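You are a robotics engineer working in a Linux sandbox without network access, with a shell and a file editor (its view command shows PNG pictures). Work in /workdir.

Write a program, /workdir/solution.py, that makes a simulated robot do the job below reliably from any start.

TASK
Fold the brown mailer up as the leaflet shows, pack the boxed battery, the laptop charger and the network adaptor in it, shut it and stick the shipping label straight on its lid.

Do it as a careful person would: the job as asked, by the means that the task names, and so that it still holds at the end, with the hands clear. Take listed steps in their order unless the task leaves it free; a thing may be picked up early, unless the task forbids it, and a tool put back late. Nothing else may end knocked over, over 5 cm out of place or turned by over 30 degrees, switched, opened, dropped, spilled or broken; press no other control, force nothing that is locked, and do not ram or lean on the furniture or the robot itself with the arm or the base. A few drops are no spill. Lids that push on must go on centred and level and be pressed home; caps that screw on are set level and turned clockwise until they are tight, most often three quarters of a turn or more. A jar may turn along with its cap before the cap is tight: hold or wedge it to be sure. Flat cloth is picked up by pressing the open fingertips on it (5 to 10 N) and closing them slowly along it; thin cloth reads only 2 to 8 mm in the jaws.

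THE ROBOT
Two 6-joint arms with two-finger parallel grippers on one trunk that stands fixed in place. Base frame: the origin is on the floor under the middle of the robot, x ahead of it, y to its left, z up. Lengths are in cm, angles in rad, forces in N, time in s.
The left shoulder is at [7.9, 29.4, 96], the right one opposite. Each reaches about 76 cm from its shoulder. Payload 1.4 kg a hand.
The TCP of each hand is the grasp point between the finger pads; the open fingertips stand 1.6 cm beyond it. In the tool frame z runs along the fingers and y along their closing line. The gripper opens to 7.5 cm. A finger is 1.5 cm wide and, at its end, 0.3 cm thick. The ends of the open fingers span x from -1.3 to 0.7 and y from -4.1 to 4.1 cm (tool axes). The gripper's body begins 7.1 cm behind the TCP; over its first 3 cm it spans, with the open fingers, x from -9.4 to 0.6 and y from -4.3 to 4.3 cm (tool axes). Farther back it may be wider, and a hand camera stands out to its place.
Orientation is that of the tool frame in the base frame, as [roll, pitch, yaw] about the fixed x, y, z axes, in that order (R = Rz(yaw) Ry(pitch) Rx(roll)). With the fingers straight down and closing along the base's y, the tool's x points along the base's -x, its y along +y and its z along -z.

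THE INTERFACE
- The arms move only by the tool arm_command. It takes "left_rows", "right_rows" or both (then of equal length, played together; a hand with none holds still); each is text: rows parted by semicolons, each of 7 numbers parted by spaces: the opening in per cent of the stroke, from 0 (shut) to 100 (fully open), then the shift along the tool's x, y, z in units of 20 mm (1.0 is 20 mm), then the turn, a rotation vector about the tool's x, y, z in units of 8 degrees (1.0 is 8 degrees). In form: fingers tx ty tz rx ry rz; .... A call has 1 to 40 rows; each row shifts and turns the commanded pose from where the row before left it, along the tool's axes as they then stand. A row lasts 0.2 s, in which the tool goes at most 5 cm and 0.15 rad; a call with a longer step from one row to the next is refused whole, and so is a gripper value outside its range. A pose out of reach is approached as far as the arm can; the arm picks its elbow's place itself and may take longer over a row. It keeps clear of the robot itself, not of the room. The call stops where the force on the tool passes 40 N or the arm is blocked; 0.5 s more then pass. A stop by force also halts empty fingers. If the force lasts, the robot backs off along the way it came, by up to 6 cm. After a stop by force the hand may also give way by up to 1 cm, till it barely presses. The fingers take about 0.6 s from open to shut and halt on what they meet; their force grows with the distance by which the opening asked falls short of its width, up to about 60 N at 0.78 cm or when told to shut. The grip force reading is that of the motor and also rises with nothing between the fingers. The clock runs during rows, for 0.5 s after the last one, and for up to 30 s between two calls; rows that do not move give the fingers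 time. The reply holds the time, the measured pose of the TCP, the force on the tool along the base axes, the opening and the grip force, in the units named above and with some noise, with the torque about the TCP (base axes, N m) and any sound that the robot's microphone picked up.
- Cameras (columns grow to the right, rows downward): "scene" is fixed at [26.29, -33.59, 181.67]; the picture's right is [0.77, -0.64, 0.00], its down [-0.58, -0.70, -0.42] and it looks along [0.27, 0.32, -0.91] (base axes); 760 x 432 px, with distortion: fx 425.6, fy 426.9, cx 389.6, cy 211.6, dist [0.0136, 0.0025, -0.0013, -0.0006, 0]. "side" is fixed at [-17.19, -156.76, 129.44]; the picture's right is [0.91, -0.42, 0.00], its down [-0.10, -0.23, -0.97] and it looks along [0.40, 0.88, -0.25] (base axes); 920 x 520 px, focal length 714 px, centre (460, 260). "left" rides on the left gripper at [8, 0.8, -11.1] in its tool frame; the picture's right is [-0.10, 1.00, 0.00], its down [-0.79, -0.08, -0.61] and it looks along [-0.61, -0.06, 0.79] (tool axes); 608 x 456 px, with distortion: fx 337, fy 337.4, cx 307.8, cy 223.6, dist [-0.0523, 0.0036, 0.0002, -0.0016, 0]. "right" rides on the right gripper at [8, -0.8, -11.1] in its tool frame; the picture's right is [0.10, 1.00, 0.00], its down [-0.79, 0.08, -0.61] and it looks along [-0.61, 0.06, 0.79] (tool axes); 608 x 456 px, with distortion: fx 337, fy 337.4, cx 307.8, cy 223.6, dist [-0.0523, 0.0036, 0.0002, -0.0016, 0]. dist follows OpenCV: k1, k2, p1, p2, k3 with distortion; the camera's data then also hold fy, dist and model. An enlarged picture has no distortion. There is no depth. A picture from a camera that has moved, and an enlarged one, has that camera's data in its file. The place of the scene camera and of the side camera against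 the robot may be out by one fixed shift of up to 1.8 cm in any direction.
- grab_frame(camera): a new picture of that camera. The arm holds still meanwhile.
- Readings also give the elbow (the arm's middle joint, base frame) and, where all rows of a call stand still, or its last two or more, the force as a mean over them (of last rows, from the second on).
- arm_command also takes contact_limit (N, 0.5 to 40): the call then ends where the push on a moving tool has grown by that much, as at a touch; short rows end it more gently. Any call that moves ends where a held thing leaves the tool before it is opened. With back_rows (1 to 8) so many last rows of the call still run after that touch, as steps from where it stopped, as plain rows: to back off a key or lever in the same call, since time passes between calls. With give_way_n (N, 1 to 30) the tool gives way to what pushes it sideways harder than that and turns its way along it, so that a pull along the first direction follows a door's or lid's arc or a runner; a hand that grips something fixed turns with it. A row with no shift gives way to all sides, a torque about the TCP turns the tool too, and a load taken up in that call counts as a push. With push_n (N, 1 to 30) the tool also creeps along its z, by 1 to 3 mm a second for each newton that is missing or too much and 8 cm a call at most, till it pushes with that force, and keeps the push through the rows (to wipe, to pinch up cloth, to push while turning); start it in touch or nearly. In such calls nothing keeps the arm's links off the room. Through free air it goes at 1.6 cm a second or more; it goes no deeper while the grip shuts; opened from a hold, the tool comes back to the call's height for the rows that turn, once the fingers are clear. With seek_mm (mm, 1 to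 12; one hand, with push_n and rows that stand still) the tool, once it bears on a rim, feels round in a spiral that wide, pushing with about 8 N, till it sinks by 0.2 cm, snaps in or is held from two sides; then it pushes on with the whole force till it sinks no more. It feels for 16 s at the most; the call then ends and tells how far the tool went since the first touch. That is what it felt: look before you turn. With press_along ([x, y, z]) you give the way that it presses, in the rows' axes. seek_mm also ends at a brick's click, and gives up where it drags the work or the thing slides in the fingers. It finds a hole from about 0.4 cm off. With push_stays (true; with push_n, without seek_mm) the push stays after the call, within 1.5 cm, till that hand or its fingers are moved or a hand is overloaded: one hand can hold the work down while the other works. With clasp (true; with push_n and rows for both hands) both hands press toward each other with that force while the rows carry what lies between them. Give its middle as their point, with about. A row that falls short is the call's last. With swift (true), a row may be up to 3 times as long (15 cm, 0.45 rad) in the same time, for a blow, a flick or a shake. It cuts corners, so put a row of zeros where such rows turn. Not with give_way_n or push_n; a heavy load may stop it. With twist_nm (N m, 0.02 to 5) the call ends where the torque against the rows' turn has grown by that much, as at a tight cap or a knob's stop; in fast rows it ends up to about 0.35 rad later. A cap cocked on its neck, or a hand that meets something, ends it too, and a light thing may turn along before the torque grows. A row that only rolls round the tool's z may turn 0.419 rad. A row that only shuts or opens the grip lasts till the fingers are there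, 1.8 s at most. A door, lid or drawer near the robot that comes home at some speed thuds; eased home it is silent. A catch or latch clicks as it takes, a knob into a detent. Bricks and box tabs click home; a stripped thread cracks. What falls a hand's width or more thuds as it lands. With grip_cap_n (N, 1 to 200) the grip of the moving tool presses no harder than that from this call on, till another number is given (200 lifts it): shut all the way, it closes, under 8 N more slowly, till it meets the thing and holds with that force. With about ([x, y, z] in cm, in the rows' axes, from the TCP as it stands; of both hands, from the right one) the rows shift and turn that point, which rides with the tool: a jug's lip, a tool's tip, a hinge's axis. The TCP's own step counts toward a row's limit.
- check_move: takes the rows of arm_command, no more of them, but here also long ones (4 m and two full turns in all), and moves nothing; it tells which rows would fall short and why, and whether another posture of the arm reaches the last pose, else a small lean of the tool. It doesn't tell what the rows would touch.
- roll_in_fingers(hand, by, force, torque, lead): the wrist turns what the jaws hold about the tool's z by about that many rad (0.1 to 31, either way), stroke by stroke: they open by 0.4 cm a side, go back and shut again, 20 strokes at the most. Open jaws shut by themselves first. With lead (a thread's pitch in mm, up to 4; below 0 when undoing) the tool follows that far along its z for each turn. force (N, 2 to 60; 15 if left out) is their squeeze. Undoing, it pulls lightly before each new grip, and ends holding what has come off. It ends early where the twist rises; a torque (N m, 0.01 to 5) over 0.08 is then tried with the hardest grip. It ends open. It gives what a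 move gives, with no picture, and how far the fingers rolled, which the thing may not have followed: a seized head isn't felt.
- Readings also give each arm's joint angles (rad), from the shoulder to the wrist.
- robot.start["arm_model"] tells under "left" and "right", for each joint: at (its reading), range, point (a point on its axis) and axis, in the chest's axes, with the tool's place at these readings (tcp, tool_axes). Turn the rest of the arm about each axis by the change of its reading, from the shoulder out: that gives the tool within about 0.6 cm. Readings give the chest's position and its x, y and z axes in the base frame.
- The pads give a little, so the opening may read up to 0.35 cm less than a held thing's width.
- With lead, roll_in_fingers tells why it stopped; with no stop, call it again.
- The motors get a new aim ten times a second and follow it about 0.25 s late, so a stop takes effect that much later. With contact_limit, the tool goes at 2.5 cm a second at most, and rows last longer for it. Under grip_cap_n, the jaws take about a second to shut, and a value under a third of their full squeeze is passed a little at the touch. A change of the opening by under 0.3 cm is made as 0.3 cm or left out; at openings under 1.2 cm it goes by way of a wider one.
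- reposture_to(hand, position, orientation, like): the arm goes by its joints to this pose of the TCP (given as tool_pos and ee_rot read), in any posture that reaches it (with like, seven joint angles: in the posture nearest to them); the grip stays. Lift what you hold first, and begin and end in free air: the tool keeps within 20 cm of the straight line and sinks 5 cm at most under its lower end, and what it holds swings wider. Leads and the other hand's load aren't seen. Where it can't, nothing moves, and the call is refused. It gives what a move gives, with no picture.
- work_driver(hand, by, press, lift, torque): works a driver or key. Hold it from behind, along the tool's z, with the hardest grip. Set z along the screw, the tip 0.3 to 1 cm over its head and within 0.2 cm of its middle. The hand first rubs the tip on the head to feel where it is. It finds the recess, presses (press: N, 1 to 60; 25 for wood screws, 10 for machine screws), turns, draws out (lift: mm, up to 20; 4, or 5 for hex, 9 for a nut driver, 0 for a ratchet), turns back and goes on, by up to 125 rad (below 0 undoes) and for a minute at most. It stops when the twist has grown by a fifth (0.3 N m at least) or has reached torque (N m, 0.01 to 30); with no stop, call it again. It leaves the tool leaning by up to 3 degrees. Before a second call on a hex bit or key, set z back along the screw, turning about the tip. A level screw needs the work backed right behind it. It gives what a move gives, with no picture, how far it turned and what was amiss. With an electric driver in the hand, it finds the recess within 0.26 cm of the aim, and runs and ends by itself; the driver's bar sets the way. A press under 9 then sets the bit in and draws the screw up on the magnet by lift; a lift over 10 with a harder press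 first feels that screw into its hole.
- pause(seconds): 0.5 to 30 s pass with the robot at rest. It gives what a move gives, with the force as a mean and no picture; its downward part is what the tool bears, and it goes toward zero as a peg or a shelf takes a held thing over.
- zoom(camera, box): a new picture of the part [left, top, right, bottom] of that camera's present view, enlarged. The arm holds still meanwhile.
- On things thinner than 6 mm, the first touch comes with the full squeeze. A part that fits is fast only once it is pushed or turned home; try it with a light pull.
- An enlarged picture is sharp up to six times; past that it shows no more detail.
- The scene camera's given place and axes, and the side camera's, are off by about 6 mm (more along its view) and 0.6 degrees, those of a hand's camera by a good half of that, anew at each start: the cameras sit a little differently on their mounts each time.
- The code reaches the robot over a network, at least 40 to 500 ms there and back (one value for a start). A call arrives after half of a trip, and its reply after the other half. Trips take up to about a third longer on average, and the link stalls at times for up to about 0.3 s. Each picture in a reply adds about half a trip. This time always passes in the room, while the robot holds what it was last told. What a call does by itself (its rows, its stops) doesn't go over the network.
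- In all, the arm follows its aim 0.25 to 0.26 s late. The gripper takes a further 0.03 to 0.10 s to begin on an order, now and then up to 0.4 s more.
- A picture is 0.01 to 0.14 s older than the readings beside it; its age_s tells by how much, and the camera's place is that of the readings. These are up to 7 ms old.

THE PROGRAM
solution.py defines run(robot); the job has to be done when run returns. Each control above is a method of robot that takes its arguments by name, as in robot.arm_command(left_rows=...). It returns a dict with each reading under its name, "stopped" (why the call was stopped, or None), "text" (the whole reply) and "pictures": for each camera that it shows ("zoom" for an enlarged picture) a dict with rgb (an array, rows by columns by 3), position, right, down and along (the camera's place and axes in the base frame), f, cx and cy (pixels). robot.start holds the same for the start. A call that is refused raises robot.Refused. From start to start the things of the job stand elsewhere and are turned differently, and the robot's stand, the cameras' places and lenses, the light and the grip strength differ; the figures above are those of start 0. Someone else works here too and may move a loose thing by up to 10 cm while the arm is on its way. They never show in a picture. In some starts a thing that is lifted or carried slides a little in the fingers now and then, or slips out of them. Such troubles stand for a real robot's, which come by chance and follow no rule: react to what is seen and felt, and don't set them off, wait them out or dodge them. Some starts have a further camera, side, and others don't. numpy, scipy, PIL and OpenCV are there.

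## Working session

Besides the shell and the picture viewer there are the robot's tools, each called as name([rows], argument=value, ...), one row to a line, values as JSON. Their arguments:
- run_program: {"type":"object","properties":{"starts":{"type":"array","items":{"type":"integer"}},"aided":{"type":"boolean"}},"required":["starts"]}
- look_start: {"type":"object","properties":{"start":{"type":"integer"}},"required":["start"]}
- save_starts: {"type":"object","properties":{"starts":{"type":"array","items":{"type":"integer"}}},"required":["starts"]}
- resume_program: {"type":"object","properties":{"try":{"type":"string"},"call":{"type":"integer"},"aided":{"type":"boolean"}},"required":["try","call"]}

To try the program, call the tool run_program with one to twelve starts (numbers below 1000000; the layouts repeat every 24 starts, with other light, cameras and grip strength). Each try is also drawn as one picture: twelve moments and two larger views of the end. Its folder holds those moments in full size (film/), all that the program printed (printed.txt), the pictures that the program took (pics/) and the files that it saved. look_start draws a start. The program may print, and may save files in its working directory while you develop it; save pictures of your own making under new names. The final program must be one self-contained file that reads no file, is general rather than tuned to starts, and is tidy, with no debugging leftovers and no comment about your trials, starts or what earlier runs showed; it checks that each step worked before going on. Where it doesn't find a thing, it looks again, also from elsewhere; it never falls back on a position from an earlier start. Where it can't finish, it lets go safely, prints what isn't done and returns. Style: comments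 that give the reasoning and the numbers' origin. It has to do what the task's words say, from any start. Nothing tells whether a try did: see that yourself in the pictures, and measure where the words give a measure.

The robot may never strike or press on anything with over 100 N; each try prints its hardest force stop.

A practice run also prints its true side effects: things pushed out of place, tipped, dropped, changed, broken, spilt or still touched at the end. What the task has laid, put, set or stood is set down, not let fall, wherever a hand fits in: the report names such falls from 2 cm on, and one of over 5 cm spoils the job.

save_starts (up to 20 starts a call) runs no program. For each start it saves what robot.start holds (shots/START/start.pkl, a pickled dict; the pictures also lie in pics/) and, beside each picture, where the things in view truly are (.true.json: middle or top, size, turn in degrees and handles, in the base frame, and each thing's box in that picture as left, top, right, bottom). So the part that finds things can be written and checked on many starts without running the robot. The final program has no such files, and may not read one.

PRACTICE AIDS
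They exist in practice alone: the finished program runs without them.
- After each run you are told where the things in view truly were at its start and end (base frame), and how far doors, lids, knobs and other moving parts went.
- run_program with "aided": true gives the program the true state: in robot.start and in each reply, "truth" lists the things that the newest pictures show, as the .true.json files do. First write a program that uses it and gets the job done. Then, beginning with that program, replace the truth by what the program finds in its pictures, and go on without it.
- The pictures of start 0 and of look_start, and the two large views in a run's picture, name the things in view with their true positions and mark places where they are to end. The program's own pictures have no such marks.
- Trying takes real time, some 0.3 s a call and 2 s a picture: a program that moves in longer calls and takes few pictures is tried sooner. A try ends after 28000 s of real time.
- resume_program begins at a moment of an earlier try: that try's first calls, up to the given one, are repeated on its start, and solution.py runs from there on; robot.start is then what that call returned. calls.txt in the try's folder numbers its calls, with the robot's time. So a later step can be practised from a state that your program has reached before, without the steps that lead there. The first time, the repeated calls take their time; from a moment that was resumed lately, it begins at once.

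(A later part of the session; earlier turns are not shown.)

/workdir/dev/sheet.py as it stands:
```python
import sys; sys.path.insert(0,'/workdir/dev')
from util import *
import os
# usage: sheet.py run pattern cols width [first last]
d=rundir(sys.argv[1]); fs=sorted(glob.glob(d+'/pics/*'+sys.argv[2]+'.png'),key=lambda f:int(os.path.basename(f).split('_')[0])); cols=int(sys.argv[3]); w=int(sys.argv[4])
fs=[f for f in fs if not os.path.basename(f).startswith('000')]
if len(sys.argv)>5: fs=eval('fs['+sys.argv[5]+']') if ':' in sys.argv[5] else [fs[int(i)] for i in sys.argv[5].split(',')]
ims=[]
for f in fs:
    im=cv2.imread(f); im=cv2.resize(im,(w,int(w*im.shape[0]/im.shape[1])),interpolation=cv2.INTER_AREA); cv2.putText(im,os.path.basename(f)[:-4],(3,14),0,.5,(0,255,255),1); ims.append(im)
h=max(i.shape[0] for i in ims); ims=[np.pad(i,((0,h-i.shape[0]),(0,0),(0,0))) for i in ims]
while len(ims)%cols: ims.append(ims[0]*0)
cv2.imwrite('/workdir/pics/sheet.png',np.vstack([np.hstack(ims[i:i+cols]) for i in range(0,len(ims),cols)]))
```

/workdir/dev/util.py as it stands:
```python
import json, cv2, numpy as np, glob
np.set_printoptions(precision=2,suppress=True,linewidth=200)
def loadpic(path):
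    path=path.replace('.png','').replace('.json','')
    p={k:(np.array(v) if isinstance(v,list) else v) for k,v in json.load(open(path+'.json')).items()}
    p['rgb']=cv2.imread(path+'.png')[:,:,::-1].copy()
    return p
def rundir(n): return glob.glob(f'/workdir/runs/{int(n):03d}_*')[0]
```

```bash
cd /workdir; ls; ls runs | tail -20; wc -l src/*.py exp/*.py; cat dev/b
```

```text
build.py
dev
exp
pics
runs
shots
solution.py
src
start0
064_start4
065_start4
066_start4
067_start4
068_start4
069_start4
070_start4
071_start4
072_start4
073_start4
074_start4
075_start4
076_start4
077_start4
078_start4
079_start4
080_start4
081_start4
082_start4
083_start4
  115 src/10_geom.py
   98 src/20_mailer.py
   81 src/25_body.py
  156 src/30_motion.py
   66 src/35_plan.py
  175 exp/base.py
   24 exp/cal.py
    6 exp/cal4.py
   80 exp/dbg.py
   41 exp/e.py
   35 exp/fold.py
   29 exp/l.py
   26 exp/l2.py
   27 exp/l3.py
   23 exp/l4.py
   28 exp/l5.py
   44 exp/pack.py
   54 exp/t.py
 1108 total
#!/bin/bash
cd /workdir; python3 build.py exp/dbg.py exp/cal4.py exp/base.py exp/e.py exp/pack.py $EXTRA "$@" && python3 dev/dry.py 4 ${POSE:-42.1 1.4 -89} 2>&1 | grep -v trunk | grep "!!\|Error\|, in [a-z]" | uniq -c | tail -12
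```

```bash
cd /workdir; ls runs/083_start4/pics | head -50; cat runs/083_start4/printed.txt | tail -40; cat exp/l.py exp/l5.py
```

```text
010_zoom.json
010_zoom.png
012_zoom.json
012_zoom.png
014_zoom.json
014_zoom.png
016_zoom.json
016_zoom.png
019_zoom.json
019_zoom.png
020_right.json
020_right.png
def lab(R,tag,B=None,cams=('side',),r=14):
    for c in cams:
        T=R.at('right'); shot(R,pose(p=apply(T,TIP)),c,(2,0,0),r)
    t=truth(R.last).get('shipping label')
    if t: print('  ',tag,t['centre'],t['yaw'],t['tilt'],t['size'],t['foot_top_z'],'' if B is None else apply(inv(B),t['centre']).round(1))
def strip(L,a,r=1.0,x=0): return H(L,(x,-1.27-r*np.cos(rad(a)),r*np.sin(rad(a))),ori(0,90-a,90))
def labpose(R):
    t=thing(R,'shipping label'); return pose(rot(UP*rad(t['yaw'])),[*t['centre'][:2],81.5])
def take(R):
    B,V=box(R); L=R.mem['L']=labpose(R)
    T=strip(L,35); A=shifted(T,T[:3,2]*-5)
    R.move('right',joints('right',R.aim('right'),A),grip=40); R.move('right',[T],speed=4); say(R,L,'right','at')
    R.move('right',[T]*5,grip=0,grip_cap_n=200); say(R,L,'right','shut'+wg(R,'right')); R.mem['G']=inv(L)@R.at('right')
    C=L@pose(p=(0,-2.5,0)); R.move('right',[(C@pose(rot(UP*rad(a)))@inv(C)@T,UP*4) for a in (5,10,15,15)],speed=4); say(R,L,'right')
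    R.move('right',[shifted(T,L[:3,:3]@(0,-2,7))],speed=6); lab(R,'free',L)
def view(R,tag):
    B,V=box(R); shot(R,B,'side',(1,0,8),13); t=truth(R.last).get('shipping label')
    if t: print('  ',tag,apply(inv(B),t['centre']).round(1),t['yaw'],t['tilt'],np.array(t['foot_top_z'])-74)
def stick(R):
    B,V=box(R); G=B@pose(p=(1.5,0,7.6)); T=G@R.mem['G']; R.mem['T']=T
    R.move('right',joints('right',R.aim('right'),shifted(T,UP*7)),speed=10); say(R,B,'right',7); view(R,7)
    for h in (3,2,1,0): R.move('right',[shifted(T,UP*h)],speed=3); say(R,B,'right',h); view(R,h)
def press(R):
    B,V=box(R); T=R.mem['T']
    Rm=choose('left',B,[((1.5,2.4,7.6),[])],0,tx=range(0,61,10),ty=range(0,41,10),az=range(-180,180,30),other=arm_balls('right',T,40),skip=PANELS,zone=2); R.mem['Rm']=Rm
    hold(R,'left',(1.5,1.8,7.6),Rm,8,above=4); view(R,'held')
    R.move('right',[T]*3,grip=15); say(R,B,'right','open'); view(R,'open')
    for d in (1,2,4,6): R.move('right',[shifted(T,V(0,-d,.3*d))],speed=3); say(R,B,'right',d); view(R,d)
def run(robot): SHOW[:]=['lid']; steps_run(robot,[tuck1,take,stick,press])
def lab(R,tag,B=None,cams=('side',),r=14):
    for c in cams:
        T=R.at('right'); shot(R,pose(p=apply(T,TIP)),c,(2,0,0),r)
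    t=truth(R.last).get('shipping label')
    if t: print('  ',tag,t['centre'],t['yaw'],t['tilt'],t['size'],t['foot_top_z'],'' if B is None else apply(inv(B),t['centre']).round(1))
def strip(L,a,r=1.0,x=0): return H(L,(x,-1.27-r*np.cos(rad(a)),r*np.sin(rad(a))),ori(0,90-a,90))
def labpose(R):
    t=thing(R,'shipping label'); return pose(rot(UP*rad(t['yaw'])),[*t['centre'][:2],81.5])
def moment(R,side):
    q=solve_arm(side,R.read(side))[0]; t=(solve_arm(side,R.cmd[side])[0]-q)*STIFFNESS; return np.linalg.solve(jacobian(side,q).T,t)
class Skip:
    def __init__(s,r,n): s._r=r; s.k=n; s.start=r.start; s.Refused=r.Refused
    def __getattr__(s,name):
        def g(**k):
            s.k-=1
            return getattr(s._r,name)(**k) if s.k<0 else dict(s.start,stopped=None)
        return g
def run(robot):
    SHOW[:]=['xx']; R=setup(Skip(robot,1)); L=pose(rot(UP*rad(-102)),[58.4,-30,81.5]); T=strip(L,30); C=L@pose(p=(0,-2.5,0))
    tw=lambda a:(C@pose(rot(UP*rad(a)))@inv(C)@T,UP*4)
    R.grip['right']=0; R.goal['right']=tw(5)[0]; R.move('right',[tw(5)])
    def free(tag):
        W=moment(R,'right'); T1=inv(L)@R.at('right'); t=truth(R.robot.zoom(camera='side',box=[490,410,570,455]))['shipping label']
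        print(tag,apply(T1,TIP).round(2),'F',(W[:3]@L[:3,:3]).round(1),'M',(W[3:]@L[:3,:3]).round(0),wg(R,'right'),t['centre'],t['yaw'],t['tilt'],t['foot_top_z']); return t['tilt']>4
    for a in (6,7,8,9,10,11,12,14,16,18,20):
        R.move('right',[tw(a)]*4,speed=4)
        if free(a): break
    R.robot.grab_frame(camera='right')
```

```bash
cd /workdir; cat runs/083_start4/printed.txt | tail; python3 dev/sheet.py 83 zoom 3 520; cat src/10_geom.py src/20_mailer.py src/25_body.py
```

```text
import itertools
import math
import re

import cv2
import numpy as np
from scipy.optimize import least_squares
from scipy.spatial import ConvexHull
from scipy.spatial.distance import cdist
from scipy.spatial.transform import Rotation

# ---------------------------------------------------------------------------
# Geometry helpers. Lengths are in cm; poses are 4 x 4 matrices.
# ---------------------------------------------------------------------------
SIDES = ("left", "right")
UP = np.array([0.0, 0.0, 1.0])
rad = math.radians


def unit(v):
    v = np.asarray(v, float)
    return v / np.linalg.norm(v)


def rot(vector):
    return cv2.Rodrigues(np.asarray(vector, float))[0]


def rotvec(R):
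    return Rotation.from_matrix(R).as_rotvec()


def pose(R=None, p=(0, 0, 0)):
    T = np.eye(4)
    if R is not None:
        T[:3, :3] = R
    T[:3, 3] = p
    return T


def inv(T):
    return pose(T[:3, :3].T, -T[:3, :3].T @ T[:3, 3])


def apply(T, points):
    return np.asarray(points, float) @ T[:3, :3].T + T[:3, 3]


def shifted(T, d):
    return pose(T[:3, :3], T[:3, 3] + np.asarray(d, float))


def blend(A, B, t):
    turn = rotvec(A[:3, :3].T @ B[:3, :3])
    return pose(A[:3, :3] @ rot(turn * t), A[:3, 3] * (1 - t) + B[:3, 3] * t)


def wrap(a):
    return (a + math.pi) % (2 * math.pi) - math.pi


def frame(z, x):
    """Tool axes with the fingers along z and the tool's x as near to x as that allows."""
    z = unit(z)
    y = unit(np.cross(z, x))
    return np.column_stack([np.cross(y, z), y, z])


# ---------------------------------------------------------------------------
# Arm kinematics: robot.start["arm_model"] turned back to zero readings. The
# left arm's joints 1, 5 and 6 count the other way round; here both arms use
# the right arm's signs, and joint 5 is counted from its middle.
# ---------------------------------------------------------------------------
SHOULDER = {"left": np.array([6.0, 30.0, 96.0]), "right": np.array([6.0, -30.0, 96.0])}
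LINKS = np.array([[0, 0, 0], [2.0, 0, 0], [0, 0, 26.4], [-6.0, 0, 24.5], [0, 0, 7.4], [0, 0, 0]])
JOINT_AXES = np.array([[0, 0, 1], [0, 1, 0], [0, 1, 0], [0, 1, 0], [1, 0, 0], [0, 0, 1]], float)
WRIST_TO_TCP = np.array([4.4, 0.0, 16.63])
JOINT_LOW = np.array([-2.58, -1.536, 0.035, -1.536, -1.536, -2.059])
JOINT_HIGH = np.array([2.58, 2.059, 3.054, 1.536, 1.536, 2.059])


def joints_of(reply, side):
    q = reply[side + "_joint angles"]
    s = 1 if side == "right" else -1
    return np.array([s * q[0], q[1], q[3], q[4], s * (q[5] - math.pi / 2), s * q[6]])


def chain(side, q):
    """The frames of the six links and, last, of the tool."""
    T, frames = pose(p=SHOULDER[side]), []
    for link, axis, angle in zip(LINKS, JOINT_AXES, q):
        T = T @ pose(rot(axis * angle), link)
        frames.append(T)
    return frames + [T @ pose(p=WRIST_TO_TCP)]


def solve_arm(side, T):
    """Elbow-up joint angles for a tool pose, and how much room (rad) the tightest joint has left."""
    w = T[:3, 3] - T[:3, :3] @ WRIST_TO_TCP - SHOULDER[side]
    q1 = math.atan2(w[1], w[0])
    c, s = math.cos(q1), math.sin(q1)
    M = np.array([[c, s, 0], [-s, c, 0], [0, 0, 1]]) @ T[:3, :3]
    q5 = -math.asin(min(1.0, max(-1.0, M[1, 2])))
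    pitch = math.atan2(M[0, 2], M[2, 2]) % (2 * math.pi)
    q6 = math.atan2(M[1, 0], M[1, 1])
    r = math.hypot(w[0], w[1]) - LINKS[1, 0] - LINKS[4, 2] * math.sin(pitch)
    h = w[2] - LINKS[4, 2] * math.cos(pitch)
    upper, fore = LINKS[2, 2], math.hypot(LINKS[3, 0], LINKS[3, 2])
    bend = (r * r + h * h - upper ** 2 - fore ** 2) / (2 * upper * fore)
    elbow = math.acos(min(1.0, max(-1.0, bend)))
    q2 = math.atan2(r, h) - math.atan2(fore * math.sin(elbow), upper + fore * math.cos(elbow))
    q3 = elbow - math.atan2(LINKS[3, 0], LINKS[3, 2])
    q = np.array([q1, q2, q3, pitch - q2 - q3, q5, q6])
    # A nearly straight elbow counts as a limit too: there the arm has no reach to spare.
    return q, min((q - JOINT_LOW).min(), (JOINT_HIGH - q).min(), (0.97 - bend) * 3)


# ---------------------------------------------------------------------------
# The mailer. Its own frame lies on the table under the middle of its bottom
# panel: X along its length, Y from the front wall to the lid, Z up. Outlines
# are those of the flat die-cut blank, measured in enlarged pictures.
# ---------------------------------------------------------------------------
TABLE_Z = 74.0
BOARD = 0.3


def mirrored(points):
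    return [(-x, y) for x, y in points[::-1]]


def both_halves(points):
    return points + mirrored(points)


def die_line():
    """name -> (parent, point on the crease, its axis, outline); a positive turn folds a panel up."""
    panels = {
        "bottom": (None, (0, 0), (0, 0), both_halves([(10.32, -4.9), (10.32, 4.9)])),
        "front": ("bottom", (0, -4.9), (-1, 0), both_halves([(9.98, -12.12), (9.98, -4.9)])),
        "back": ("bottom", (0, 4.9), (1, 0), both_halves([(9.98, 4.9), (9.98, 12.2)])),
        "lid": ("back", (0, 12.2), (1, 0), both_halves([(9.22, 12.2), (9.22, 21.68)])),
        "flap": ("lid", (0, 21.68), (1, 0), both_halves(
            [(8.68, 21.68), (8.68, 26.15), (8.52, 26.98), (8.05, 27.67), (7.33, 28.14), (6.5, 28.3)])),
    }
    ear = [(9.98, 5.23), (13.94, 5.23), (14.35, 5.64), (14.35, 10.36), (11.87, 11.83), (9.98, 11.98)]
    ends = {
        "front ear": ("front", 9.98, [(x, -y) for x, y in ear[::-1]]),
        "back ear": ("back", 9.98, ear),
        "outer": ("bottom", 10.32, [(10.32, -4.9), (10.8, -5.02), (17.62, -5.02), (17.62, 5.02),
                                    (10.8, 5.02), (10.32, 4.9)]),
        "top": ("outer", 17.62, [(17.62, -4.62), (18.31, -4.62), (18.31, 4.62), (17.62, 4.62)]),
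        "inner": ("top", 18.31, [(18.31, -4.62), (25.22, -4.32), (25.22, 4.32), (18.31, 4.62)]),
        "wing": ("lid", 9.22, [(9.22, 12.46), (10.24, 12.56), (11.28, 12.93), (12.34, 13.47), (13.4, 14.27),
                               (14.42, 15.23), (15.48, 16.48), (15.48, 18.77), (9.22, 21.0)]),
    }
    for name, (parent, x, outline) in ends.items():
        for side, s in (("left", -1), ("right", 1)):
            up = parent if parent in panels else side + " " + parent
            panels[side + " " + name] = (up, (s * x, 0), (0, -s), outline if s > 0 else mirrored(outline))
    return panels


PANELS = die_line()
CREASES = [name for name in PANELS if name != "bottom"]


def panel_frames(angles):
    """Where each panel's flat coordinates lie in the mailer's frame, for crease angles in degrees."""
    frames = {"bottom": pose(p=(0, 0, BOARD / 2))}
    for name in CREASES:
        parent, point, axis, _ = PANELS[name]
        R = rot(np.array([*axis, 0.0]) * rad(angles.get(name, 0.0)))
        p = np.array([*point, 0.0])
        frames[name] = frames[parent] @ pose(R, p - R @ p)
    return frames


# ---------------------------------------------------------------------------
# Pictures
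# ---------------------------------------------------------------------------
class View:
    """A picture with its camera: T is the camera's pose (x right, y down, z along)."""

    def __init__(self, picture):
        self.rgb = np.asarray(picture["rgb"])
        axes = np.column_stack([picture["right"], picture["down"], picture["along"]])
        u, _, vt = np.linalg.svd(axes)
        self.T = pose(u @ vt, picture["position"])
        self.f = np.array([picture["f"], picture.get("fy", picture["f"])], float)
        self.c = np.array([picture["cx"], picture["cy"]], float)
        self.dist = np.array(picture.get("dist", np.zeros(5)), float)
        self.size = np.array(self.rgb.shape[1::-1])

    def project(self, points, T=None):
        P = apply(inv(self.T if T is None else T), points)
        n = P[..., :2] / np.maximum(P[..., 2:], 1e-3)
        k1, k2, p1, p2, _ = self.dist
        x, y = n[..., 0], n[..., 1]
        r2 = np.minimum(x * x + y * y, 3.0)
        k = 1 + k1 * r2 + k2 * r2 * r2
        d = np.stack([x * k + 2 * p1 * x * y + p2 * (r2 + 2 * x * x),
                      y * k + p1 * (r2 + 2 * y * y) + 2 * p2 * x * y], -1)
        return d * self.f + self.c

    def rays(self, pixels, T=None):
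        K = np.array([[self.f[0], 0, self.c[0]], [0, self.f[1], self.c[1]], [0, 0, 1]])
        pixels = np.asarray(pixels, float)
        n = cv2.undistortPoints(pixels.reshape(-1, 1, 2), K, self.dist).reshape(pixels.shape)
        return np.concatenate([n, np.ones_like(n[..., :1])], -1) @ (self.T if T is None else T)[:3, :3].T

    def on_plane(self, pixels, z):
        d = self.rays(pixels)
        return self.T[:3, 3] + d * ((z - self.T[2, 3]) / d[..., 2:])


# ---------------------------------------------------------------------------
# The robot's shape as balls (x, y, z, radius), for keeping clear of things
# ---------------------------------------------------------------------------
def ball_row(a, b, radius, gap=None):
    a, b = np.array(a, float), np.array(b, float)
    n = math.ceil(np.linalg.norm(b - a) / (gap or radius)) + 1
    return np.column_stack([np.linspace(a, b, n), np.full(n, radius)])


def finger_balls():
    """One finger with its pad at y = 0: a triangular plate that thickens toward the hand."""
    rows = []
    for z in (1.45, 1.0, 0.5, 0.0, -0.6, -1.2, -2.0, -2.8, -3.6, -4.4, -5.3):
        r = np.interp(z, (-5.7, -1.2, 1.6), (2.5, 0.7, 0.3)) / 2
        back = np.interp(z, (-5.5, -3.9, 1.6), (-9.4, -5.5, -0.5))
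        rows.append(ball_row((0.65 - r, r, z), (back + r, r, z), r, max(0.6, 1.5 * r)))
    return np.vstack(rows)


FINGER = finger_balls()
PALM = np.vstack([ball_row((-0.6, y, -7.6), (-8.2, y, -7.6), 1.35, 1.9) for y in (-3.1, -1.0, 1.0, 3.1)]
                 + [ball_row((-4.4, 0, -10.5), (-4.4, 0, -14.5), 3.2, 2.0),
                    ball_row((-8.6, 0, -9.8), (-8.6, 0, -10.2), 1.5),
                    ball_row((-1.0, 0, -11.5), (7.0, 0, -11.5), 0.8, 1.2)])


def hand_balls(side, opening):
    """In the tool's frame; opening in per cent."""
    one = FINGER + (0, opening * 0.0375, 0, 0)
    camera = [[8.5, 0.8 if side == "left" else -0.8, -11.6, 2.0]]
    return np.vstack([one, one * (1, -1, 1, 1), PALM, camera])


def placed(T, balls):
    return np.column_stack([apply(T, balls[:, :3]), balls[:, 3]])


WRIST = np.vstack([ball_row((0, 0, -1.5), (0, 0, 0), 3.4), ball_row((-3.0, 0, 0), (-7.0, 0, 0), 3.3)])
WRIST_LINK = np.vstack([ball_row((0, -1.5, 0), (0, 1.5, 0), 3.8), ball_row((-2.5, 0, 2.0), (-4.5, 0, 5.0), 3.0)])
FOREARM = ball_row((-6.0, 0, 3.0), (-6.0, 0, 22.0), 3.4)


def arm_balls(side, T, opening):
    """Hand, wrist and forearm in the base frame."""
    frames = chain(side, solve_arm(side, T)[0])
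    wrist = pose(frames[3][:3, :3], frames[4][:3, 3])
    return np.vstack([placed(T, hand_balls(side, opening)), placed(wrist, WRIST),
                      placed(frames[3], WRIST_LINK), placed(frames[2], FOREARM)])


def gap_between(a, b):
    return (cdist(a[:, :3], b[:, :3]) - a[:, 3:] - b[:, 3]).min()


def gaps_to_mailer(balls, frames, names=PANELS):
    """The least gap between balls (in the mailer's frame) and each panel; all outlines are convex."""
    gaps = {}
    for name in names:
        P = apply(inv(frames[name]), balls[:, :3])
        normals, offsets = OUTLINE_PLANES[name]
        beside = np.maximum((P[:, :2] @ normals.T - offsets).max(1), 0)
        gaps[name] = (np.hypot(beside, np.maximum(abs(P[:, 2]) - BOARD / 2, 0)) - balls[:, 3]).min()
    return gaps


def outline_planes(outline):
    hull = ConvexHull(outline).equations
    return hull[:, :2], -hull[:, 2]


OUTLINE_PLANES = {name: outline_planes(panel[3]) for name, panel in PANELS.items()}


def gap_to_trunk(balls):
    """The slab that carries the arms and the arms' feet, as large as check_move takes them."""
    x, y, z, r = balls.T
    slab = np.hypot(np.maximum(x - 16, 0), np.maximum(np.maximum(z - 86, 78 - z), 0))
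    foot = np.hypot(np.maximum(np.hypot(x - 6, abs(y) - 30) - 13, 0), np.maximum(np.maximum(z - 94, 80 - z), 0))
    return (np.minimum(slab, foot) - r).min()
```

View /workdir/pics/sheet.png

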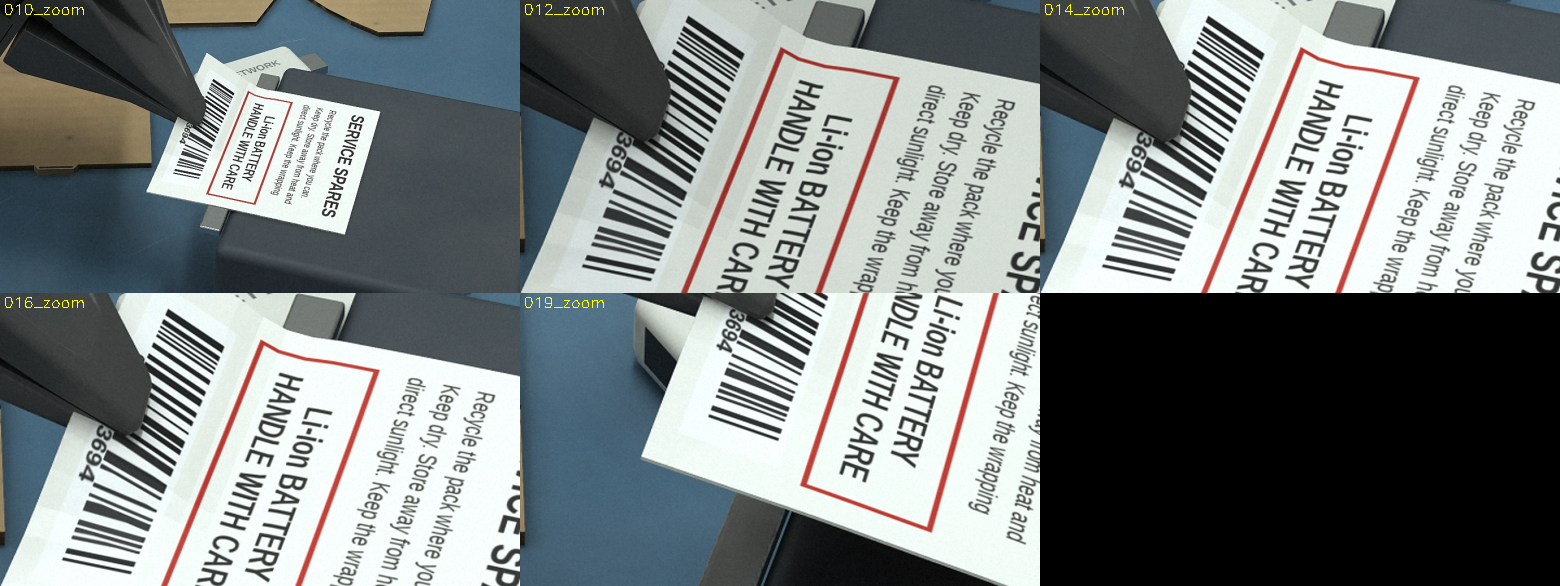

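```bash
cd /workdir; cat src/30_motion.py src/35_plan.py exp/dbg.py exp/cal4.py
```

```text
STIFFNESS = np.array([80.0, 80.0, 80.0, 10.0, 10.0, 10.0])
TIP = np.array([0.0, 0.0, 1.6])


def jacobian(side, q):
    """Metres that the fingertips move for a radian of each joint."""
    frames = chain(side, q)
    tip = apply(frames[-1], TIP)
    axes = np.array([F[:3, :3] @ axis for F, axis in zip(frames, JOINT_AXES)])
    return np.hstack([np.cross(axes, [tip - F[:3, 3] for F in frames[:6]]), axes]).T / 100


def wrench(T, force, point=TIP):
    """A force at a point of the tool, as a force at the fingertips and a moment (N cm)."""
    return np.concatenate([force, np.cross(T[:3, :3] @ (point - TIP), force)])


def padded(push):
    return np.concatenate([push, np.zeros(6 - len(push))])


class Calibration:
    """How an arm truly stands: zero errors of its joints, a small shift and tilt of its foot,
    and the seat of its camera."""

    def __init__(self, side, x=None):
        x = np.zeros(17) if x is None else x
        self.side, self.x, self.offsets = side, x, x[:6]
        S = pose(p=SHOULDER[side])
        self.foot = S @ pose(rot([x[6], x[7], 0]), x[8:11]) @ inv(S)
        self.seat = pose(rot(x[11:14]), x[14:17])

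    def true_pose(self, T):
        return self.foot @ chain(self.side, solve_arm(self.side, T)[0] + self.offsets)[-1]

    def joints(self, T):
        return solve_arm(self.side, inv(self.foot) @ T)[0] - self.offsets

    def command(self, T, push=None):
        q = self.joints(T)
        if push is not None:
            q = q + jacobian(self.side, q).T @ padded(push) / STIFFNESS
        return chain(self.side, np.clip(q, JOINT_LOW + 0.02, JOINT_HIGH - 0.02))[-1]


class Robot:
    def __init__(self, robot):
        self.robot = robot
        self.reply = robot.start
        self.cal = {s: Calibration(s) for s in SIDES}
        self.cmd = {s: self.read(s) for s in SIDES}
        self.goal = dict(self.cmd)
        self.push = {s: np.zeros(3) for s in SIDES}
        self.grip = {s: 100.0 for s in SIDES}

    def read(self, side):
        R = Rotation.from_euler("xyz", self.reply[side + "_ee_rot"]).as_matrix()
        return pose(R, self.reply[side + "_tool_pos"])

    def at(self, side):
        return self.cal[side].true_pose(self.read(side))

    def aim(self, side):
        return self.goal[side]

    def set_cal(self, side, cal):
        self.cal[side] = cal
        self.goal[side] = cal.true_pose(self.cmd[side])

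    def force(self, side):
        return np.array(self.reply[side + "_contact_force"])

    def felt(self, side):
        q = solve_arm(side, self.read(side))[0]
        torque = (solve_arm(side, self.cmd[side])[0] - q) * STIFFNESS
        w = 1 / np.array([0.3, 0.3, 0.3, 0.07, 0.07, 0.07])
        return np.linalg.lstsq(jacobian(side, q)[:3].T * w[:, None], torque * w, rcond=None)[0]

    def steps(self, side, goals, speed, grip=None):
        out, A, F = [], self.goal[side], padded(self.push[side])
        g = self.grip[side] if grip is None else grip
        for goal in goals:
            B, G, *rest = goal if isinstance(goal, tuple) else (goal, np.zeros(3))
            h = rest[0] if rest else g
            G = padded(G)
            n = max(np.linalg.norm(B[:3, 3] - A[:3, 3]) / (speed * 0.2), np.linalg.norm((G - F)[:3]) / 2.5, abs(h - g) / 12,
                    np.linalg.norm(rotvec(A[:3, :3].T @ B[:3, :3])) / min(0.12, 0.03 + speed * 0.01), 1)
            n = math.ceil(n - 1e-6)
            out += [(blend(A, B, (k + 1) / n), F + (G - F) * (k + 1) / n, g + (h - g) * (k + 1) / n) for k in range(n)]
            A, F, g = B, G, h
        return out

    def play(self, plans, carrying=False, **options):
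        n = max(len(p) for p in plans.values())
        plans = {s: p + [p[-1]] * (n - len(p)) for s, p in plans.items()}
        for s, p in plans.items():
            room = min(solve_arm(s, row[0])[1] for row in p)
            if room < 0.06:
                print('!! tight', s, round(room, 2), min((solve_arm(s, row[0]) for row in p), key=lambda a: a[1])[0])
        track = {s: plans.get(s, [(self.goal[s], 0, self.grip[s])] * n) for s in SIDES}
        gap = min(gap_between(*(arm_balls(s, track[s][k][0], track[s][k][2]) for s in SIDES)) for k in range(0, n, 2))
        for s, p in plans.items():
            g = min(gap_to_trunk(arm_balls(s, row[0], row[2])) for row in p)
            if g < 1:
                print('!! trunk', s, round(g, 1))
        if gap < 2:
            print('!! hands', round(gap, 1))
        todo = [{s: p[k] for s, p in plans.items()} for k in range(n)]
        while todo:
            rows, index = {s: [] for s in todo[0]}, []
            for k, step in enumerate(todo):
                goals = {s: self.cal[s].command(T, F) for s, (T, F, _) in step.items()}
                # The interface takes 5 cm and 0.15 rad a row; a longer step is cut up.
                parts = math.ceil(max(max(np.linalg.norm(D[:3, 3]) / 4.5, np.linalg.norm(rotvec(D[:3, :3])) / 0.14, 1)
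                                      for D in (inv(self.cmd[s]) @ C for s, C in goals.items())))
                if index and len(index) + parts > 40:
                    break
                for s, C in goals.items():
                    first = self.cmd[s]
                    for i in range(parts):
                        mid = blend(first, C, (i + 1) / parts)
                        D = inv(self.cmd[s]) @ mid
                        row = [step[s][2], *(D[:3, 3] / 2.0), *(rotvec(D[:3, :3]) / rad(8))]
                        rows[s].append(" ".join("%.5f" % v for v in row))
                        self.cmd[s] = mid
                    self.goal[s], self.push[s], self.grip[s] = step[s]
                index += [k] * parts
            self.reply = self.robot.arm_command(**{s + "_rows": ";".join(r) for s, r in rows.items()}, **options)
            if "short" in self.reply["text"]:
                print('!! short', [l for l in self.reply["text"].split(chr(10)) if 'short' in l])
            stopped = self.reply["stopped"]
            if not stopped:
                todo = todo[index[-1] + 1:]
                continue
            # A stop sets the command of both arms back to where they stand.
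            idle = {s: (self.goal[s], self.push[s], self.grip[s]) for s in SIDES}
            for s in SIDES:
                self.cmd[s], self.goal[s], self.push[s] = self.read(s), self.at(s), np.zeros(3)
            if "left the tool" not in stopped or carrying:
                return stopped
            print('   (left the tool)', stopped[:40])
            row = re.search(r"row (\d+)", stopped)
            done = index[min(int(row.group(1)), len(index)) - 1] if row else index[-1]
            todo = [{**idle, **step} for step in todo[done:]]
        return None

    def move(self, side, goals, speed=15, grip=None, **options):
        if not isinstance(goals, list):
            goals = [goals]
        return self.play({side: self.steps(side, goals, speed, grip)}, **options)

    def picture(self, camera):
        self.last = self.robot.grab_frame(camera=camera)
        return self.last["pictures"][camera]


# ---------------------------------------------------------------------------
# Choosing how to hold a hand
# ---------------------------------------------------------------------------
def ori(tx, ty, az):
    """Tool axes in the mailer's frame: the fingers point down, swung tx degrees toward +X and ty toward +Y;
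    the camera stands toward the front (az = 0), the right (90) or the left (-90)."""
    return rot([rad(ty), -rad(tx), 0]) @ frame(-UP, [math.sin(rad(az)), -math.cos(rad(az)), 0])


def H(B, p, Rm, tip=TIP):
    return B @ pose(Rm, np.array(p, float) - Rm @ tip)


def margins(side, B, T, opening, frames=None, other=None, tip=TIP, skip=(), zone=2.0):
    room = solve_arm(side, T)[1]
    if room < 0:
        return dict(room=room * 20 - 1)
    balls = arm_balls(side, T, opening)
    m = dict(room=room * 20, trunk=gap_to_trunk(balls))
    d = np.minimum(*(np.linalg.norm(balls[:, :3] - apply(T, tip * (1, s, 1)), axis=1) for s in (1, -1)))
    near = placed(inv(B), balls[d > zone])
    w = np.minimum(d[d > zone] / 8, 1)
    m["table"] = ((near[:, 2] - near[:, 3]) / w).min()
    for fr in frames or ():
        for n in fr:
            if n not in skip:
                P = apply(inv(fr[n]), near[:, :3])
                N, o = OUTLINE_PLANES[n]
                g = np.hypot(np.maximum((P[:, :2] @ N.T - o).max(1), 0), np.maximum(abs(P[:, 2]) - .15, 0))
                m[n] = min(m.get(n, 99), ((g - near[:, 3]) / w).min())
    if other is not None:
        m["other"] = gap_between(balls, other) - 1
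    return m


def swept(side, poses, opening):
    balls = np.vstack([arm_balls(side, T, opening) for T in poses])
    return balls[np.unique(np.round(balls / (1.5, 1.5, 1.5, 0.7)), axis=0, return_index=True)[1]]


def choose(side, B, path, opening, tx=range(-60, 61, 15), ty=range(-30, 76, 15), az=range(-180, 180, 30),
           other=None, tip=TIP, skip=(), cap=2.5, ok=None, top=1, zone=2.0):
    """path: (point, [angles, ...]) pairs."""
    path = [(p, [panel_frames(a) for a in states]) for p, states in path]
    order = [0, len(path) - 1] + list(range(1, len(path) - 1)) if len(path) > 1 else [0]
    found, floor = [], -3
    for option in itertools.product(tx, ty, az):
        Rm = ori(*option)
        if ok and not ok(Rm):
            continue
        worst, total = (99, ""), 0
        for i in order:
            m = margins(side, B, H(B, path[i][0], Rm, tip), opening, path[i][1], other, tip, skip, zone)
            k = min(m, key=m.get)
            worst = min(worst, (m[k], "%s@%d" % (k, i)))
            total += sum(min(v - cap - 3, 0) for v in m.values()) / len(path)
            if worst[0] < floor:
                break
        else:
            found.append((min(worst[0], cap) + 0.01 * total, worst, option))
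            floor = max(floor, min(worst[0], cap) - (0.3 if top == 1 else 1.5))
    found.sort(reverse=True)
    print("   choose", side, [(f[2], round(float(f[1][0]), 1), f[1][1]) for f in found[:top]])
    return ori(*found[0][2])
import pickle
np.set_printoptions(precision=2,suppress=True,linewidth=220)
def truth(reply):
    return {t['name'].replace('brown mailer ',''):t for t in reply['truth']}
def true_box(reply):
    m=truth(reply)['brown mailer']
    return pose(rot(UP*rad(m['yaw'])),[m['centre'][0],m['centre'][1],74.0])
def angs(reply):
    t=truth(reply); m=t.get('brown mailer',{})
    return '%s %s %s | '%(' '.join(map(str,m.get('centre',[]))),m.get('yaw'),m.get('tilt'))+' '.join('%s%s%.0f'%(''.join(w[0] for w in n.split()),'=' if n in t else '~',v) for n,v in sorted(SEEN.items()) if abs(v)>1.5 and (not SHOW or any(w in n for w in SHOW)))
TIP=np.array([0,0,1.6])
def hand(B,p,z,x,tip=TIP):
    Rm=frame(z,x); return B@pose(Rm,np.array(p,float)-Rm@tip)
def say(R,B,side,tag='',tip=TIP):
    T=inv(B)@R.at(side); A=inv(B)@R.aim(side)
    print(tag,side[0],'t=%.0f'%R.reply['clock'],np.round(apply(T,tip),1),'err',np.round(apply(T,tip)-apply(A,tip),1),'F',np.round(R.felt(side)@B[:3,:3],1),(R.reply['stopped'] or '')[:90],'|',angs(R.reply) if 'truth' in R.reply else '')
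def shot(R,B,cam='scene',p=(0,4,3),r=30):
    v=View(R.robot.start['pictures'][cam]) if not hasattr(R,'views') else R.views[cam]
    P=apply(B,p); c=v.project(P); h=r*v.f[0]/np.linalg.norm(P-v.T[:3,3])
    R.last=R.robot.zoom(camera=cam,box=[float(max(0,c[0]-h)),float(max(0,c[1]-h*.57)),float(min(v.size[0],c[0]+h)),float(min(v.size[1],c[1]+h*.57))])
    return R.last['pictures']['zoom']
import builtins
_log=[]
def print(*a,**k):
    with open('log.txt','a') as f: builtins.print(*a,file=f)
def ang(R,n): return SEEN.get(n,77.7)
import base64
RESUME=None
HEARD=[]; SEEN={}; SHOW=[]
def note(r):
    if 'truth' not in r: return
    t=truth(r); SEEN.update({n:v['now'] for n,v in t.items() if 'now' in v})
    if 'brown mailer' not in t: return
    Rb=true_box(r)[:3,:3]
    for w,sg in (('front',-1),('back',1)):
        if w+' wall' in t: continue
        for sd,k in SG.items():
            n='%s %s ear'%(sd,w)
            if n in t:
                a=np.array(t[n]['axis'])@Rb*(-k)*sg; SEEN[w+' wall']=np.degrees(np.arctan2(a[2],a[1]*sg)); break
        else:
            if w=='back' and 'lid' in t:
                p=apply(inv(true_box(r)),t['lid']['pivot']); SEEN['back wall']=np.degrees(np.arctan2(p[2]-.15,p[1]-4.9))
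class Counting:
    def __init__(s,robot,n=0): s._r=robot; s.n=n; s.start=robot.start; s.Refused=robot.Refused
    def __getattr__(s,name):
        f=getattr(s._r,name)
        def g(**k):
            r=f(**k); s.n+=1
            note(r)
            snd=[l for l in r['text'].replace('. ',chr(10)).split(chr(10)) if any(w in l.lower() for w in ('sound','click','thud','crack','heard'))]
            if snd: print('   SOUND',s.n,snd[:1] if len(snd[0])<40 else 'x'); HEARD.extend(snd)
            return r
        return g
def steps_run(robot,steps):
    robot=Counting(robot); R=setup(robot); names=[f.__name__ for f in steps]; first=0
    if RESUME:
        st=pickle.loads(base64.b64decode(RESUME)); robot.n=st['n']; first=names.index(st['done'])+1
        R.cmd,R.goal,R.push,R.grip,R.mem=st['state']; SEEN.update(st.get('seen',{})); R.views={c:View(p) for c,p in st['cams'].items()}; cams=st['cams']
    else:
        R.mem={}; cams={c:{**robot.start['pictures'][c],'rgb':np.zeros(np.shape(robot.start['pictures'][c]['rgb'])[:2]+(0,))} for c in ('scene','side')}; R.views={c:View(p) for c,p in cams.items()}
    SEEN.update({n:v['now'] for n,v in truth(robot.start).items() if 'now' in v and (n not in SEEN)} if 'truth' in robot.start else {})
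    for f in steps[first:]:
        print('==',f.__name__); r=f(R)
        pickle.dump(dict(seen=SEEN,n=robot.n,done=f.__name__,state=(R.cmd,R.goal,R.push,R.grip,R.mem),cams=cams),open('state_%s.pkl'%f.__name__,'wb'))
        if r is False: break
def box(R):
    t=truth(R.reply)
    if 'brown mailer' in t: R.mem['B']=true_box(R.reply)
    B=R.mem['B']; return B,(lambda *f: B[:3,:3]@np.array(f,float))
SG={'left':-1,'right':1}
def both(R,fn,speed=15,grip=None):
    return R.play({s:R.steps(s,fn(s,SG[s]),speed,grip) for s in SIDES})
def hold(R,side,p,Rm,force=20,grip=0,above=6):
    B,V=box(R); p=np.array(p,float)
    R.move(side,H(B,p+[0,0,above],Rm),grip=grip)
    R.move(side,[H(B,p+[0,0,1.5],Rm)],speed=10)
    R.move(side,[H(B,p,Rm),(H(B,p,Rm),V(0,0,-force))],speed=4); say(R,B,side,'hold')
def unhold(R,side,up=8):
    R.move(side,[R.aim(side),shifted(R.aim(side),[0,0,up])],speed=10)
CAL4={'left': [0.007178, -0.005386, 0.001911, -0.032505, 0.001529, 0.059013, 0.009718, -0.003599, -1.090844, -0.58031, 0.047185, -0.005429, -0.001093, -0.000427, 0.026776, -0.15672, 0.258585], 'right': [0.022128, -0.00105, 0.009754, 0.00716, 0.051494, 0.03613, -0.004564, -0.013216, 0.483411, 0.033682, -0.319354, -0.006355, -0.000543, -0.000936, 0.162349, 0.173508, 0.134904]}
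SCENE4=[[0.999958, 0.009143, 0.000422, -0.09654], [-0.009136, 0.999843, -0.015171, 2.639678], [-0.000561, 0.015166, 0.999885, -0.567703], [0.0, 0.0, 0.0, 1.0]]
def setup(robot):
    R=Robot(robot)
    for s in SIDES: R.set_cal(s,Calibration(s,np.array(CAL4[s])))
    return R
```

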